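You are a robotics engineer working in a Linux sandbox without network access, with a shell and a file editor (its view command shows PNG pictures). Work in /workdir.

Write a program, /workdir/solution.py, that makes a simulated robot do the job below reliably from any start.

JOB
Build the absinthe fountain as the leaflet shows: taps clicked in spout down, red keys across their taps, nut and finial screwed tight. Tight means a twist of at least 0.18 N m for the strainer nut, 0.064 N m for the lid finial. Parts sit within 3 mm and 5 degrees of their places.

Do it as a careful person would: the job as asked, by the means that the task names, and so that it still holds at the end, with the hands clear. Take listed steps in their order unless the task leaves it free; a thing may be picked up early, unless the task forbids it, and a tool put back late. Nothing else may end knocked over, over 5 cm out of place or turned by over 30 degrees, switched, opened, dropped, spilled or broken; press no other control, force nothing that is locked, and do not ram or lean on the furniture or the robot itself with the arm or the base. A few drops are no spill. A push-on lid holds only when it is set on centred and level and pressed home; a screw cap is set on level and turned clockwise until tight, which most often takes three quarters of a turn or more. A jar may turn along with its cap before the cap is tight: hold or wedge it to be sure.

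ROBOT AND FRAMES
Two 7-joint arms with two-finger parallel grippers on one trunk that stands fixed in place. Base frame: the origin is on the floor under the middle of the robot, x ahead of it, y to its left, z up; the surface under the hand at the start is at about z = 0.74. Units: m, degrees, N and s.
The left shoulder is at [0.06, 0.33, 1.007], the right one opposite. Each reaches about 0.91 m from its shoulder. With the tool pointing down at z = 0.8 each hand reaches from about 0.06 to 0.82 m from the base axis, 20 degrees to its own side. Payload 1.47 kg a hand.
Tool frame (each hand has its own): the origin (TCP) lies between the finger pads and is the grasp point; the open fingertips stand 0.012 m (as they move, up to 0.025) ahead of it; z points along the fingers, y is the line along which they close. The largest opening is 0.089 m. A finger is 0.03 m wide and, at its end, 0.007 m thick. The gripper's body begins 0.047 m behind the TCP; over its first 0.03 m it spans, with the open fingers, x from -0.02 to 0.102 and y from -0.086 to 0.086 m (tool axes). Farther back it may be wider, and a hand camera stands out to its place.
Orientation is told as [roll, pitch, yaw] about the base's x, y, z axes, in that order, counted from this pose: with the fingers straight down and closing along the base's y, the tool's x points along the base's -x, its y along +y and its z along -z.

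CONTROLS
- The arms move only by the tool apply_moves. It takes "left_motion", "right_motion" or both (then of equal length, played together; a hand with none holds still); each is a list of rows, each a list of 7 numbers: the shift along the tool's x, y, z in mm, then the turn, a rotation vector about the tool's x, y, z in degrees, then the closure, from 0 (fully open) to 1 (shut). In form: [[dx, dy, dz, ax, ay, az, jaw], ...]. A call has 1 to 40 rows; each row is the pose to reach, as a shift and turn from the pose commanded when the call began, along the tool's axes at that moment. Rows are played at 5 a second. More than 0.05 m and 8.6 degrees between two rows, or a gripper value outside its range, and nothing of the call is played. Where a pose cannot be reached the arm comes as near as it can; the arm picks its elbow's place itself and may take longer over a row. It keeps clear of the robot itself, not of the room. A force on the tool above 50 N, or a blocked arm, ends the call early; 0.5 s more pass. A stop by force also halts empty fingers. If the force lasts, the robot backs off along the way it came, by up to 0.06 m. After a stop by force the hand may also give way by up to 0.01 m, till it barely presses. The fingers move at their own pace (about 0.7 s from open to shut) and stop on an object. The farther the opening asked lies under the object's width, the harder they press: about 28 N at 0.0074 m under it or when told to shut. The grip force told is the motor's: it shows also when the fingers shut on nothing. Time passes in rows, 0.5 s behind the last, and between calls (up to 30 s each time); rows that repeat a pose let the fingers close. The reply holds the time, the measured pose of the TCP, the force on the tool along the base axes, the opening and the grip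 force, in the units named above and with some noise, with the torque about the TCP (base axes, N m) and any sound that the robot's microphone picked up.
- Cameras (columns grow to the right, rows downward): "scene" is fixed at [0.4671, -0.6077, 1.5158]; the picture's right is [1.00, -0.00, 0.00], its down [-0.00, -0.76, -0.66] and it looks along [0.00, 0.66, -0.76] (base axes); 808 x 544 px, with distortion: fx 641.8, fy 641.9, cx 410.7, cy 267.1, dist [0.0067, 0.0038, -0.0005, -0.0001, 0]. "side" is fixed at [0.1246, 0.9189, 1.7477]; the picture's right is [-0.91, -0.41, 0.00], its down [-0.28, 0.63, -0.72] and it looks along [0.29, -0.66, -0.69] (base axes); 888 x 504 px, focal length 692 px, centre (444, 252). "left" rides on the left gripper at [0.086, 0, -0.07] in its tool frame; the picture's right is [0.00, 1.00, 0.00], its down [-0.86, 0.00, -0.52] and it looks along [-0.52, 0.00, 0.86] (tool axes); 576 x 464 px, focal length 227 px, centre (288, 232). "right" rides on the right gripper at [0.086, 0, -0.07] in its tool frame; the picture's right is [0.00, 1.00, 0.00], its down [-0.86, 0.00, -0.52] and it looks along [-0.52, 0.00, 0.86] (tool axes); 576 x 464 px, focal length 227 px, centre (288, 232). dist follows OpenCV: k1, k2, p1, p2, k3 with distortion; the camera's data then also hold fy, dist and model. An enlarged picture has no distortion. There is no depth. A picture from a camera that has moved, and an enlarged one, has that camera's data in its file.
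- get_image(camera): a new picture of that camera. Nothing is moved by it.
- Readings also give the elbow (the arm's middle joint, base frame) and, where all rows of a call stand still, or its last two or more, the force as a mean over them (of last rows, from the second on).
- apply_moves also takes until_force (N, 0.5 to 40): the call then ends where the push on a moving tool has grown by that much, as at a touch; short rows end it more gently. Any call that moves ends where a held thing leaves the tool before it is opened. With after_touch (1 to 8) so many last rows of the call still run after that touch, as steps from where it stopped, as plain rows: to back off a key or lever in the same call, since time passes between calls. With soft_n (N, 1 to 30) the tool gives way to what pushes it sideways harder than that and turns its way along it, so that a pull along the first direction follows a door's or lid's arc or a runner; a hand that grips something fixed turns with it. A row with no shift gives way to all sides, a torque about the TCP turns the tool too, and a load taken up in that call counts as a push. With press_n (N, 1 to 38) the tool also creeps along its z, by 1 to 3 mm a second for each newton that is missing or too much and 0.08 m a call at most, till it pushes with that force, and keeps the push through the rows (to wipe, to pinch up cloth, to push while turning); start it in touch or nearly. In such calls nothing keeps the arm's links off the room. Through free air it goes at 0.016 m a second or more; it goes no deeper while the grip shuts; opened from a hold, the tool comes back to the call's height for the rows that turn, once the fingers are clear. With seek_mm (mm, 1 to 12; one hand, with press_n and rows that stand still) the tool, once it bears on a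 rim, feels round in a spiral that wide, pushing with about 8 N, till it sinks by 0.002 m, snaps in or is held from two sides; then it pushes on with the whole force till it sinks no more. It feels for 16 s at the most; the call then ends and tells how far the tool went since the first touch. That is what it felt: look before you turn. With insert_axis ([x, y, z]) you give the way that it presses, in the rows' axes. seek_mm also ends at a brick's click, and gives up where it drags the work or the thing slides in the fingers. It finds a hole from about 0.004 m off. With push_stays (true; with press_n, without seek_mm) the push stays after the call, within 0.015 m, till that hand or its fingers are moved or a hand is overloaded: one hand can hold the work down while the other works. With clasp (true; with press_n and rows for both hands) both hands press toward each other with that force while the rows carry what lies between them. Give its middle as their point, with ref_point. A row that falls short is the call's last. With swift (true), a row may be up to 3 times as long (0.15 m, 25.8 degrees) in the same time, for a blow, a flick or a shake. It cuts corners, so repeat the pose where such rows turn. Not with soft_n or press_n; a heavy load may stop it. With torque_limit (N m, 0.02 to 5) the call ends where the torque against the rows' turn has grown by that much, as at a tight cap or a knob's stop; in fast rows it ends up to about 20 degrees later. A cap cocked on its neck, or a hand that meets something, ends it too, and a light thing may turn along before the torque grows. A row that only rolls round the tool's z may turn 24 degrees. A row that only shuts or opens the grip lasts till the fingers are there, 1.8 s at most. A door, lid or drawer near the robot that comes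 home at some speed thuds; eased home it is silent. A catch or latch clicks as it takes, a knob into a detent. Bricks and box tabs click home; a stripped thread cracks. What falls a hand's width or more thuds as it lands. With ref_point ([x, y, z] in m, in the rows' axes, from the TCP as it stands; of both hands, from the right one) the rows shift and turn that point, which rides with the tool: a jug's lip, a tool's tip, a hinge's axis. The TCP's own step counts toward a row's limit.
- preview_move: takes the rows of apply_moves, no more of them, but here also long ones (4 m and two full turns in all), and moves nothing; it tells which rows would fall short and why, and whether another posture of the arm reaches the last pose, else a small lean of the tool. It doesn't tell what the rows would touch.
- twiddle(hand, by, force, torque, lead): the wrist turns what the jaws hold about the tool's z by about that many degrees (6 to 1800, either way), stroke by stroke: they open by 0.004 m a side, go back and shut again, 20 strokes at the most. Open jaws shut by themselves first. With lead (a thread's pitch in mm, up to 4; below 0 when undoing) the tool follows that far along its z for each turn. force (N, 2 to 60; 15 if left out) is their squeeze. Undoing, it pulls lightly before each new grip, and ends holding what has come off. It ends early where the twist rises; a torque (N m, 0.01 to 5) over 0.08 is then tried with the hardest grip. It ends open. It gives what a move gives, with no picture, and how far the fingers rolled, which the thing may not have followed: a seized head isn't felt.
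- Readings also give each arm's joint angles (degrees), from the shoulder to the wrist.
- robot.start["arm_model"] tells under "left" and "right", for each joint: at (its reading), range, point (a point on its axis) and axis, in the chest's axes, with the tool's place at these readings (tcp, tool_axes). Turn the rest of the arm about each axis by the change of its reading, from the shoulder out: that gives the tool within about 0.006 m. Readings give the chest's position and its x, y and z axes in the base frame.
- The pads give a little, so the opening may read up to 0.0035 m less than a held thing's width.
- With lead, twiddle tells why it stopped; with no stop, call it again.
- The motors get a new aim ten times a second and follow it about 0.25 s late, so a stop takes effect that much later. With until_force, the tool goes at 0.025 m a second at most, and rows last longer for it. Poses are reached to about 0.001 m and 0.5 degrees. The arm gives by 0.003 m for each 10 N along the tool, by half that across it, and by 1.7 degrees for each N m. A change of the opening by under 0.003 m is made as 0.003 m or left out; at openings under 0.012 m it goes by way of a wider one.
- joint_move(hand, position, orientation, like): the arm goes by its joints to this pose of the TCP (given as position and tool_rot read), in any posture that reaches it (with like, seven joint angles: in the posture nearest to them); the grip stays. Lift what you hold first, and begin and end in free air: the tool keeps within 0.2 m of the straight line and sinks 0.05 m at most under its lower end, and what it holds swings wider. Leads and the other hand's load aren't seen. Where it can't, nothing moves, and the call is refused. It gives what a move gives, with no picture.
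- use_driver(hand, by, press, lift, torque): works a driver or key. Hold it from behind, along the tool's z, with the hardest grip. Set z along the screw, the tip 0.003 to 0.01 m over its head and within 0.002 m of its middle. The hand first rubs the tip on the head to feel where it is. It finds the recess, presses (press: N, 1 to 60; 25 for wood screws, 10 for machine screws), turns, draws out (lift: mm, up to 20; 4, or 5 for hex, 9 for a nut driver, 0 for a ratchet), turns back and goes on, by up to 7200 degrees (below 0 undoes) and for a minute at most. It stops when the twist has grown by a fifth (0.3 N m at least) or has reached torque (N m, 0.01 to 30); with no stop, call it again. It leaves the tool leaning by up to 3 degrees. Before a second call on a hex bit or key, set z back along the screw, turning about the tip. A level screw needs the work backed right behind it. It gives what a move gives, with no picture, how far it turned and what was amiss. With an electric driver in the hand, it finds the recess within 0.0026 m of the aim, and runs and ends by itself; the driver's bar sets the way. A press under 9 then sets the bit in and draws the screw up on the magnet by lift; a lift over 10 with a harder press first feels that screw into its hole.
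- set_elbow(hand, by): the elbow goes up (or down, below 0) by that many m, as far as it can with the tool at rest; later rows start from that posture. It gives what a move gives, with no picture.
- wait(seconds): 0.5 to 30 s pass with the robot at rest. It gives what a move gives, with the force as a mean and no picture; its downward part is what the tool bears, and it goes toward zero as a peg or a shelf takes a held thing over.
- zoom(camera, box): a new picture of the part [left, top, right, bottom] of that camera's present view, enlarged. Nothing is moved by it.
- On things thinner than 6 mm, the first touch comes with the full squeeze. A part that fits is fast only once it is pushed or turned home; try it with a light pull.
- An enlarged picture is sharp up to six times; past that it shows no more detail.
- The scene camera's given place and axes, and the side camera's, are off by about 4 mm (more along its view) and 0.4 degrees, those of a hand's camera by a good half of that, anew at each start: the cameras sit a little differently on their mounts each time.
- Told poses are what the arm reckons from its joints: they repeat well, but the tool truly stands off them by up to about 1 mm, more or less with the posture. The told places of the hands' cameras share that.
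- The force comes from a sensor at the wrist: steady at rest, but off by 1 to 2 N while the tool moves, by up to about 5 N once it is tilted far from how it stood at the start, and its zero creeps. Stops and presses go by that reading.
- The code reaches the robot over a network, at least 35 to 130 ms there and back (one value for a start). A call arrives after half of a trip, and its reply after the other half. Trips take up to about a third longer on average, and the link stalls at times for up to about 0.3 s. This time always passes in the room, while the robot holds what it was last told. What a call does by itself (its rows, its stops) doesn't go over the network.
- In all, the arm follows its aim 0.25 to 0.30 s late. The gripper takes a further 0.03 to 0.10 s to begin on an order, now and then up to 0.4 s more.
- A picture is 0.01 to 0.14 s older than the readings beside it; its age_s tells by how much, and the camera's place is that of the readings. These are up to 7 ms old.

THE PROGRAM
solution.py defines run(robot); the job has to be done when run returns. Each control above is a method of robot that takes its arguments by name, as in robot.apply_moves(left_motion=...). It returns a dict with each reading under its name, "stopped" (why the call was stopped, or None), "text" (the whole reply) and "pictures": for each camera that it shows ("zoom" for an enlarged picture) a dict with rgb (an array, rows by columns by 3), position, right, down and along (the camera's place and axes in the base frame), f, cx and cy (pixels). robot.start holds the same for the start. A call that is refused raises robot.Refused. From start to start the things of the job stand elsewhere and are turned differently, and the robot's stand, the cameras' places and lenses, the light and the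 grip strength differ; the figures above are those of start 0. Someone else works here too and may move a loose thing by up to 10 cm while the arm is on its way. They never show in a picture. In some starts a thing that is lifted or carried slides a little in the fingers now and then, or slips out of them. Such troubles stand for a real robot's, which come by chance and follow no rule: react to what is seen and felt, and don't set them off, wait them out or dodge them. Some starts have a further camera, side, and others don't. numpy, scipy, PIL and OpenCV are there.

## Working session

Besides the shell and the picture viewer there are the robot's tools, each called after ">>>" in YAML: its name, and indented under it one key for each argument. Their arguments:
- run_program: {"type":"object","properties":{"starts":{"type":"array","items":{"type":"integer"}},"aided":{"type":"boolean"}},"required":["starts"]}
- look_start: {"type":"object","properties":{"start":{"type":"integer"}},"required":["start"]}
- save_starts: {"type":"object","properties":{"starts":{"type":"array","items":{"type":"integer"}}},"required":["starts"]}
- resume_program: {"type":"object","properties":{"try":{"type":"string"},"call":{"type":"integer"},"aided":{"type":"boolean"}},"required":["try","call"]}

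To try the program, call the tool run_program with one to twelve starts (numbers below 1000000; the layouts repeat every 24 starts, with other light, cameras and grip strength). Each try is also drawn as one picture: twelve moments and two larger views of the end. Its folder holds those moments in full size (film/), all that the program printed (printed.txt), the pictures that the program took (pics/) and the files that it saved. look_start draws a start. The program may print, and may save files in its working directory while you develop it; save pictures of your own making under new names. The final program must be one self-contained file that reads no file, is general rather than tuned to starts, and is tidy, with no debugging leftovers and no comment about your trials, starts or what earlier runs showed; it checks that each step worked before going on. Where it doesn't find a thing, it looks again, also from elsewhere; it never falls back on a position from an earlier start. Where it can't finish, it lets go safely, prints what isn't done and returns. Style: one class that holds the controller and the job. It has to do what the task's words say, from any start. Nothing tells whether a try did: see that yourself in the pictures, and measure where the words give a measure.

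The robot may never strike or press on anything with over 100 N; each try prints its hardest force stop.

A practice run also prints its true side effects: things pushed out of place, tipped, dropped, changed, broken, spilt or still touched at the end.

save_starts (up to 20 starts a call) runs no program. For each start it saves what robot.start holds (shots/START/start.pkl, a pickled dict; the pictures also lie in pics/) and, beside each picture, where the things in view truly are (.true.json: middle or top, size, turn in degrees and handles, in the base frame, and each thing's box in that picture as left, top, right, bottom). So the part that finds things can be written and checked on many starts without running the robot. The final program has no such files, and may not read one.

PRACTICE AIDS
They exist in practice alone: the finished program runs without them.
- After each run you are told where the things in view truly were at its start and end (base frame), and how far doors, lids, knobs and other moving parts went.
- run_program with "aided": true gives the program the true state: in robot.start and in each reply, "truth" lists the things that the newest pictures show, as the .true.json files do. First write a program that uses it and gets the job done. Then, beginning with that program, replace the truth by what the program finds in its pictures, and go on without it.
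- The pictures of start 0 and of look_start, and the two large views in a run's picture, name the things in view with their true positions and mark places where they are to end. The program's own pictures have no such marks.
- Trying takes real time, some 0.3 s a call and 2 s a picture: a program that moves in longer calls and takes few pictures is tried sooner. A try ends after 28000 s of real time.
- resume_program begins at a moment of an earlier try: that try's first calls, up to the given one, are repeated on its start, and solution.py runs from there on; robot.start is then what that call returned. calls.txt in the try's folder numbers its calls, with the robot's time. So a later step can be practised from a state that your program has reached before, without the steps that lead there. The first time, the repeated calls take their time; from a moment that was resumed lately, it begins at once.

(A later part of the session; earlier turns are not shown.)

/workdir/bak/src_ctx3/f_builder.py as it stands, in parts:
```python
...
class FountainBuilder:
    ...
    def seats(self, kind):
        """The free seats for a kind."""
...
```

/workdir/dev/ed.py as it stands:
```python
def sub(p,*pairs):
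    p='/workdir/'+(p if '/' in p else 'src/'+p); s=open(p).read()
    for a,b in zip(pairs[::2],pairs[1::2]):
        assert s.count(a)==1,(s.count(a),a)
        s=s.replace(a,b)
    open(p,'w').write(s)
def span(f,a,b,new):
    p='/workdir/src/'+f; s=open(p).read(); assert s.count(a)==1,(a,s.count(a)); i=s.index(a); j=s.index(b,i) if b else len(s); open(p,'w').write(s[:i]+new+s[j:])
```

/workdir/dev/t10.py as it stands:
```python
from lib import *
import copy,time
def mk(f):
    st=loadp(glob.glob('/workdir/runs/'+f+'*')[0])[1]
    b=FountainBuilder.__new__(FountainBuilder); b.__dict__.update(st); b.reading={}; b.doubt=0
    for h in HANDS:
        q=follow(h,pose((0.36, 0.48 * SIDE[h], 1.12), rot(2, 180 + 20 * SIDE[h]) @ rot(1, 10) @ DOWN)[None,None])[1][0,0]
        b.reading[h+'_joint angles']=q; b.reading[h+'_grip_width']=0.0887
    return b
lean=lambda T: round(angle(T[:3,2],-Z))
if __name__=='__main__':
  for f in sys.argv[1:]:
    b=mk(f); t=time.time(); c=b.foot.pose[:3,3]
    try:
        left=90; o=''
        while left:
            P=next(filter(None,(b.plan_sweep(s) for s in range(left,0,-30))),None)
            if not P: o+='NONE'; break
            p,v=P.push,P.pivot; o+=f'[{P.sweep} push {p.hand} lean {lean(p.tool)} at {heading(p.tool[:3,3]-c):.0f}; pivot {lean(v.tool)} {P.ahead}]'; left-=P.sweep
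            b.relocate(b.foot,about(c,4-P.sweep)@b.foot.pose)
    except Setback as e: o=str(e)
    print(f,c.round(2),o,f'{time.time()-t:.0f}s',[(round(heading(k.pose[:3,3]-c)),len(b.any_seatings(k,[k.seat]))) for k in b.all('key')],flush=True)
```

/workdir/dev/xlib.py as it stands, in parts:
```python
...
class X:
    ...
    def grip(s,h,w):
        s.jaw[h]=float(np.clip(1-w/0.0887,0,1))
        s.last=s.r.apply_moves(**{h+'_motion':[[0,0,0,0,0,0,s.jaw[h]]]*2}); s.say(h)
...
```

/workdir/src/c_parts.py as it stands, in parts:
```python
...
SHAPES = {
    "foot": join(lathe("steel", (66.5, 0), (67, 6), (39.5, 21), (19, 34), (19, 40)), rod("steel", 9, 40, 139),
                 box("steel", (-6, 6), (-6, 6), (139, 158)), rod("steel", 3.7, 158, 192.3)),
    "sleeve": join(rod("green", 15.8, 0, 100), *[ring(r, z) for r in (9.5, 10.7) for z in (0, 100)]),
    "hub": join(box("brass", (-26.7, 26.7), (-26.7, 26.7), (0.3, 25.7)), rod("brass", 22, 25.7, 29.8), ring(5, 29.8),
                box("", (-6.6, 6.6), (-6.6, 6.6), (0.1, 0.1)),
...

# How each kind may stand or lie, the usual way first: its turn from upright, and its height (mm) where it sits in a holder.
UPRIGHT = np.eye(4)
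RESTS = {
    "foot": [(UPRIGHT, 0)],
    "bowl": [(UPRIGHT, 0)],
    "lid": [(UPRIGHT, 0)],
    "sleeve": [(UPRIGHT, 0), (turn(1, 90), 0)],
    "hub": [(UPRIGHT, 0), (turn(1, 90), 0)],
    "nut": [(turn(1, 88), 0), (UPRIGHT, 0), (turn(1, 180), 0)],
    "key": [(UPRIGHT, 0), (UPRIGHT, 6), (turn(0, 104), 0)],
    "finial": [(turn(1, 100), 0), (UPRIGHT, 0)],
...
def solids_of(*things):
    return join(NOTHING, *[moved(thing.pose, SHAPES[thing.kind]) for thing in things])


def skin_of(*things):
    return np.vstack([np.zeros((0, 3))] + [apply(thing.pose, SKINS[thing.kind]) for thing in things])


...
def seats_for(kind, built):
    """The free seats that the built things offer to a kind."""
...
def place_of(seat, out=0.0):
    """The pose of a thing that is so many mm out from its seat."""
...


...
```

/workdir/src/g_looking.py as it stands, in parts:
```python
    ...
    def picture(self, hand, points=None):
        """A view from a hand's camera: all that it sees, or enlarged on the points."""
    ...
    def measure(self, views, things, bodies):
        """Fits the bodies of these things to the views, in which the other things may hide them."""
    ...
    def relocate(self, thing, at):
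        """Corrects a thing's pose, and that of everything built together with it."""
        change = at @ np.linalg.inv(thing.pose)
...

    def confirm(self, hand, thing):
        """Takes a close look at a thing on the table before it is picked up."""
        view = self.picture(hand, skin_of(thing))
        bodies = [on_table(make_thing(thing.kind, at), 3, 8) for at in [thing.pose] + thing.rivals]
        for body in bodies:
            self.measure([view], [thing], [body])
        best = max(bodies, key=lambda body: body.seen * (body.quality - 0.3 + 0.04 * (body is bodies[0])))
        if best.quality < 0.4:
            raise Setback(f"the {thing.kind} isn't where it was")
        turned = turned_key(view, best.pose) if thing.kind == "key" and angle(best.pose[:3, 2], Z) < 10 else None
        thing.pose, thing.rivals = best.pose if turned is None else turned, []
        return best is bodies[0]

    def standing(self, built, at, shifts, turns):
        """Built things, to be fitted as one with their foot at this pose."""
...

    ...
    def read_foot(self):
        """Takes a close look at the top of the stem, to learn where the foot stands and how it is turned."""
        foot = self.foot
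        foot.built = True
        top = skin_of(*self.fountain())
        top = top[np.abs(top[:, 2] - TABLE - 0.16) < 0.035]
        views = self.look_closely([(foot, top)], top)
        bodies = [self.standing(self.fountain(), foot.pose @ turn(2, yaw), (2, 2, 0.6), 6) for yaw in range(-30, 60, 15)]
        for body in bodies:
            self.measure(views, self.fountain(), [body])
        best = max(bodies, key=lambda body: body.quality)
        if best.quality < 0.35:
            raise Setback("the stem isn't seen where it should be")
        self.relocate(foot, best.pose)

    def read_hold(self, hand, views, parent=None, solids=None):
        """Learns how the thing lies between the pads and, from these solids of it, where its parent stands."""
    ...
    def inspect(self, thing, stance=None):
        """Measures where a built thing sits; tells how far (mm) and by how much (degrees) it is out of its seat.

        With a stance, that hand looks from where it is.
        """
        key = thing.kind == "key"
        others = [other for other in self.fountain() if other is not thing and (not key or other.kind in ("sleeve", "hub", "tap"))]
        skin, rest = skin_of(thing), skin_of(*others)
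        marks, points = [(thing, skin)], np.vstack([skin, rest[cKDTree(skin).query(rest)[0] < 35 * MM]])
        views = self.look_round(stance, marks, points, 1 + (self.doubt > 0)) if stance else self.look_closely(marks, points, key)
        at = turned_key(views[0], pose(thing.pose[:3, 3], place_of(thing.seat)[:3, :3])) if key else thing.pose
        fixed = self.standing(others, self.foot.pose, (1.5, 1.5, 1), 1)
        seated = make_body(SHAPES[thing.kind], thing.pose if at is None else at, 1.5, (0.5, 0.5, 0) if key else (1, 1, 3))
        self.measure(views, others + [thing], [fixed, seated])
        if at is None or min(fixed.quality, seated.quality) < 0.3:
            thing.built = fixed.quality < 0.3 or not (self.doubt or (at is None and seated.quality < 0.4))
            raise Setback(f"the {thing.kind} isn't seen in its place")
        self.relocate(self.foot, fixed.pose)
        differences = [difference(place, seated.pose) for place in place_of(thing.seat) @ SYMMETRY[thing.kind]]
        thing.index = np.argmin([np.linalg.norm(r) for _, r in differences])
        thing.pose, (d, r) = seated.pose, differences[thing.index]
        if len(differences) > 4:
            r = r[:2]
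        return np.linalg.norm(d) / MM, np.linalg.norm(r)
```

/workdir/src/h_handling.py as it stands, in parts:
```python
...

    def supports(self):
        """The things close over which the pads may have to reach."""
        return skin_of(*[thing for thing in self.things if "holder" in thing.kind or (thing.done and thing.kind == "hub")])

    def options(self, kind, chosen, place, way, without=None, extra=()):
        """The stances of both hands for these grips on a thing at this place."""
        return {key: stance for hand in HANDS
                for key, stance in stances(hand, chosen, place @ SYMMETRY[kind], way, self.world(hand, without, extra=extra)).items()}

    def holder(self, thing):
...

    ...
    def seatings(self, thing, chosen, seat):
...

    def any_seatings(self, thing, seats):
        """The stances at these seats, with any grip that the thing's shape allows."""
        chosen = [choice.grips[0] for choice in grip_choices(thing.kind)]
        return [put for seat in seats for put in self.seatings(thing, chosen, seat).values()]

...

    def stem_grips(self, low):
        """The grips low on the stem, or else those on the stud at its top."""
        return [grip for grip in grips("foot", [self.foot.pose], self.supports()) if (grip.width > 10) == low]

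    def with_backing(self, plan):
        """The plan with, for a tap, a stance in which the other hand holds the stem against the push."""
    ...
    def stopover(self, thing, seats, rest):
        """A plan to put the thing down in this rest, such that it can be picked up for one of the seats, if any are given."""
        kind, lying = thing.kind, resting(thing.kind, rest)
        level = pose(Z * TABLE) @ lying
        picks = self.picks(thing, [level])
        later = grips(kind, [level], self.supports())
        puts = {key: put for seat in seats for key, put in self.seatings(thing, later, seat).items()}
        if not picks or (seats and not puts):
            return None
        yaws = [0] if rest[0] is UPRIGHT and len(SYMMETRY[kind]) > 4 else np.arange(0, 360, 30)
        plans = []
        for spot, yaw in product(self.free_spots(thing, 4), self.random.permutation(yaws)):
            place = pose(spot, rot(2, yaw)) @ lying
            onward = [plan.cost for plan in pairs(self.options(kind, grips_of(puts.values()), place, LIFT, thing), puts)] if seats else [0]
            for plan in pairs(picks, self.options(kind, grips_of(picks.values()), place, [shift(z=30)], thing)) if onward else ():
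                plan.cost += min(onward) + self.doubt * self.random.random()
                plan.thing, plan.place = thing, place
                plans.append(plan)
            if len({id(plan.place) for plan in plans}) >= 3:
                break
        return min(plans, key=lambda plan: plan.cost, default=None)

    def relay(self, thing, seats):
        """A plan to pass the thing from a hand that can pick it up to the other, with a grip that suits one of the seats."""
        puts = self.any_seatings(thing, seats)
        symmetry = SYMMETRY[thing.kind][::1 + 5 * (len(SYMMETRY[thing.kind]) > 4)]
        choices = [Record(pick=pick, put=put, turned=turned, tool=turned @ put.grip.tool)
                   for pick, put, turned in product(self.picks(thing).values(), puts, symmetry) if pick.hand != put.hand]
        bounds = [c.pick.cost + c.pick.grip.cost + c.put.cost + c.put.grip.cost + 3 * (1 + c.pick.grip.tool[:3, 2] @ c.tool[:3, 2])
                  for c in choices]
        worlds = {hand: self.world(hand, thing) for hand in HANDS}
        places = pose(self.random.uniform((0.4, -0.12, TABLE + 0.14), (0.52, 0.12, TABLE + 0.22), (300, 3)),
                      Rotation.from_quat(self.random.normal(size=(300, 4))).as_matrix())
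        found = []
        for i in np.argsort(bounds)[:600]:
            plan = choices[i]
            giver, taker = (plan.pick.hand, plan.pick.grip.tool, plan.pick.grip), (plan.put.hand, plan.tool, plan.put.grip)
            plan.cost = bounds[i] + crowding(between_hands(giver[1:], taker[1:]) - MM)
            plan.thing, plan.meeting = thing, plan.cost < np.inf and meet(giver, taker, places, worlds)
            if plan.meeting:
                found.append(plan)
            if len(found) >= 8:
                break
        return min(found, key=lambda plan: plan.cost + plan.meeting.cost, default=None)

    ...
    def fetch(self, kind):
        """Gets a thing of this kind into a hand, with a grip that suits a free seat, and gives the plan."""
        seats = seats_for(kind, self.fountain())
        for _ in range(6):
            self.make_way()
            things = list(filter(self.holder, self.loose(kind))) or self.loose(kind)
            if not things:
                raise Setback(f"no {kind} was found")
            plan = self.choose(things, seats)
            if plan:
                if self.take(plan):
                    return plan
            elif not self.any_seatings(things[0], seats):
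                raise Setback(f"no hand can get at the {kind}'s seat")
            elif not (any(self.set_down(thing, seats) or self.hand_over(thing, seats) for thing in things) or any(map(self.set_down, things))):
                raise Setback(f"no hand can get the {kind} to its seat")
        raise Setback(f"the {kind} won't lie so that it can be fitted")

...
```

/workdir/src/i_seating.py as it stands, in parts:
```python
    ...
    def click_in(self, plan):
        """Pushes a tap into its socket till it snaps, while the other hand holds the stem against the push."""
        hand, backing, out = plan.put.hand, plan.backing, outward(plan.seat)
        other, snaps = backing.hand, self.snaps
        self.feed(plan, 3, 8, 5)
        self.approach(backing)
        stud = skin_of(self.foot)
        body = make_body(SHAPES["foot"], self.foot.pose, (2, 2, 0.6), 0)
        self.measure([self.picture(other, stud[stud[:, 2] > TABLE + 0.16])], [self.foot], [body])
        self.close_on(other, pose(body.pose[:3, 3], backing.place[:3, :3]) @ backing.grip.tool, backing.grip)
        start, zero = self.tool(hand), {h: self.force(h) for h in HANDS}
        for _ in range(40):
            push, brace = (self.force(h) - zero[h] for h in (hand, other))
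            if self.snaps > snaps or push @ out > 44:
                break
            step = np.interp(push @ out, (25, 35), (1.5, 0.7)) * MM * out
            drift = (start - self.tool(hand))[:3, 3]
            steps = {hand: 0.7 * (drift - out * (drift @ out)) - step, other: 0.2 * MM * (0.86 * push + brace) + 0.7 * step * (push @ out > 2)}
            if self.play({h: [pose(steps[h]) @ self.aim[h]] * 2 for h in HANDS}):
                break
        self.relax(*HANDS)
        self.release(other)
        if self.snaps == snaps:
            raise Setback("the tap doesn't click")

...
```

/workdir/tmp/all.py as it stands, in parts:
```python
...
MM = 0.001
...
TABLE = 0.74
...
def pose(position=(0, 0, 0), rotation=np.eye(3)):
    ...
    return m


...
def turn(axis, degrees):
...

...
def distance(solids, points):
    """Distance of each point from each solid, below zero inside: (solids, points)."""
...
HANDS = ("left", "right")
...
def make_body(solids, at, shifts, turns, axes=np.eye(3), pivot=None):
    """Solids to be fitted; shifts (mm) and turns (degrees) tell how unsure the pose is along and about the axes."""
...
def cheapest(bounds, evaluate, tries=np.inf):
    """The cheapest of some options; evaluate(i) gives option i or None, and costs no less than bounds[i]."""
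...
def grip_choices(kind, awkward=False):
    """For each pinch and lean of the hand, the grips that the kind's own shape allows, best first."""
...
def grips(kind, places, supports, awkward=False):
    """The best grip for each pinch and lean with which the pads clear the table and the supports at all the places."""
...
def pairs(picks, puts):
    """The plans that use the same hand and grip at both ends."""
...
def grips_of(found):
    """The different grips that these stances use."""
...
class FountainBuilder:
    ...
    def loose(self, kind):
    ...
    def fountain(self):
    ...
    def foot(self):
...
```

```bash
cd /workdir/dev; python3 - <<'E'
from ed import *
sub('c_parts.py','"key": [(UPRIGHT, 0), (UPRIGHT, 6), (turn(0, 104), 0)],','"key": [(UPRIGHT, 0), (UPRIGHT, 6), (turn(0, 104), 0), (turn(0, 104), 8)],',
 'its turn from upright, and its height (mm) where it sits in a holder.','its turn from upright, and its height (mm) in a holder or on the seal.')
span('h_handling.py','    def supports(self):','    def options','''    def supports(self):
        """The things close over which the pads may have to reach: the holders, the fitted hub, and the seal if a key lies on it."""
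        keys = skin_of(*self.loose("key"))
        laden = [seal for seal in self.loose("seal") if (distance(solids_of(seal), keys) < 2 * MM).any()]
        return skin_of(*laden, *[thing for thing in self.things if "holder" in thing.kind or (thing.done and thing.kind == "hub")])

''')
span('h_handling.py','    def any_seatings(self, thing, seats):','    def stem_grips','''    def backed_seatings(self, thing, seats, chosen=None):
        """The stances at these seats, with these grips or any that the thing's shape allows, that leave room for any backing."""
        chosen = [choice.grips[0] for choice in grip_choices(thing.kind)] if chosen is None else chosen
        return [put for seat in seats for put in self.seatings(thing, chosen, seat).values()
                if self.with_backing(Record(thing=thing, seat=seat, put=put, cost=0))]

    def choose(self, things, seats):
        """Shares the things out to the seats and gives the plan for the hardest pair; None if none can go straight there."""
        picks = [self.picks(thing) for thing in things]
        chosen = grips_of(stance for found in picks for stance in found.values())
        puts = [self.seatings(things[0], chosen, seat) for seat in seats]
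        plans = {(i, j): pairs(picks[i], puts[j]) for i in range(len(things)) for j in range(len(seats))}
        hopeless = 50.0
        costs = np.full((len(things), len(seats)), hopeless)
        for (i, j), found in plans.items():
            for plan in found:
                plan.thing, plan.seat = things[i], seats[j]
                plan.cost += self.doubt * self.random.random()
                costs[i, j] = min(costs[i, j], plan.cost)

        @lru_cache(None)
        def best(pair):
            return cheapest([plan.cost for plan in plans[pair]], lambda k: self.with_backing(plans[pair][k]))

        while True:
            shared = sorted(zip(*linear_sum_assignment(costs)), key=lambda pair: -costs[pair])
            failed = next((pair for pair in shared if costs[pair] < hopeless and not best(pair)), None)
            if not failed:
                return next(filter(None, map(best, shared)), None)
            costs[failed] = hopeless

''')
sub('h_handling.py','''        later = grips(kind, [level], self.supports())
        puts = {key: put for seat in seats for key, put in self.seatings(thing, later, seat).items()}
        if not picks or (seats and not puts):
''','''        if not picks:
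            return None
        puts = {(put.hand, id(put.grip)): put for put in self.backed_seatings(thing, seats, grips(kind, [level], self.supports()))}
        if seats and not puts:
''','puts = self.any_seatings(thing, seats)','puts = self.backed_seatings(thing, seats)','not self.any_seatings(things[0], seats)','not self.backed_seatings(things[0], seats)')
sub('g_looking.py','''    def confirm(self, hand, thing):''','''    def ground(self):
        """Sets the fountain back on the table, from which a fit to the pictures may have shifted it."""
        self.relocate(self.foot, pose(Z * (TABLE - self.foot.pose[2, 3])) @ self.foot.pose)

    def confirm(self, hand, thing):''',
'foot.pose @ turn(2, yaw), (2, 2, 0.6), 6)','foot.pose @ turn(2, yaw), (2, 2, 0.3), 6)',
'''        self.relocate(foot, best.pose)
''','''        self.relocate(foot, best.pose)
        self.ground()
''','self.foot.pose, (1.5, 1.5, 1), 1)','self.foot.pose, (1.5, 1.5, 0.5), 1)',
'''        thing.pose, (d, r) = seated.pose, differences[thing.index]
''','''        thing.pose, (d, r) = seated.pose, differences[thing.index]
        self.ground()
''')
sub('i_seating.py','''        body = make_body(SHAPES["foot"], self.foot.pose, (2, 2, 0.6), 0)
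        self.measure([self.picture(other, stud[stud[:, 2] > TABLE + 0.16])], [self.foot], [body])
''','''        body = self.standing(self.fountain(), self.foot.pose, (1, 1, 0), 1)
        self.measure([self.picture(other, stud[stud[:, 2] > TABLE + 0.14])], self.fountain(), [body])
''')
E
cat > t15.py <<'E'
from t10 import *
for f in sys.argv[1:]:
    b=mk(f); b.ground(); kind=f.split('_')[-1]; seats=seats_for(kind,b.fountain()); t=time.time()
    things=list(filter(b.holder,b.loose(kind))) or b.loose(kind)
    for h in HANDS:
        if b.held[h]: b.reading[h+'_grip_width']=0.006
    p=b.choose(things,seats)
    print(f,len(things),len(seats),p and (p.thing.pose[:3,3].round(3),place_of(p.seat)[:3,3].round(3),p.put.hand,p.put.grip.width,round(p.cost,1)),f'{time.time()-t:.0f}s',flush=True)
    if not p:
        t=time.time(); print(' backed',[(q.hand,q.grip.width,lean(q.tool)) for q in b.backed_seatings(things[0],seats)],f'{time.time()-t:.0f}s')
        for rest in [(UPRIGHT,0)]+RESTS[kind]:
            t=time.time(); print('  stopover',bool(b.stopover(things[0],seats,rest)),f'{time.time()-t:.0f}s')
        t=time.time(); r=b.relay(things[0],seats); print('  relay',r and (r.pick.hand,r.put.hand,r.put.grip.width),f'{time.time()-t:.0f}s')
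E
python3 t15.py 061_start14/s0186_tap 061_start14/s0259_tap 061_start14/s0324_tap 061_start14/s0571_tap
```

```text
061_start14/s0186_tap 4 4 (array([0.459, 0.075, 0.764]), array([ 0.74 , -0.008,  0.893]), 'right', 6, np.float64(8.5)) 27s
061_start14/s0259_tap 1 4 (array([ 0.758, -0.01 ,  0.923]), array([0.669, 0.06 , 0.893]), 'right', 6, np.float64(8.0)) 0s
061_start14/s0324_tap 4 4 (array([0.453, 0.231, 0.766]), array([ 0.674, -0.081,  0.893]), 'right', 6, np.float64(5.4)) 22s
061_start14/s0571_tap 1 1 None 1s
 backed [('right', 6, 25)] 2s
  stopover False 0s
  stopover False 0s
  stopover False 1s
  relay None 2s
```

```bash
cd /workdir; ls; wc -l src/*; ls runs | tail -15; nproc
```

```text
__pycache__
bak
dev
pics
runs
shots
solution.py
src
start0
tmp
   252 src/a_geometry.py
   132 src/b_robot.py
   159 src/c_parts.py
   161 src/d_vision.py
   217 src/d_wide.py
   238 src/e_planning.py
   221 src/f_builder.py
   237 src/g_looking.py
   289 src/h_handling.py
   192 src/i_seating.py
   223 src/j_job.py
  2321 total
057_start36
058_start26
058_start35
058_start37
058_start54
058_start60
059_start37
060_start37
061_start14
061_start15
061_start16
061_start17
061_start18
061_start19
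062_start19
2
```

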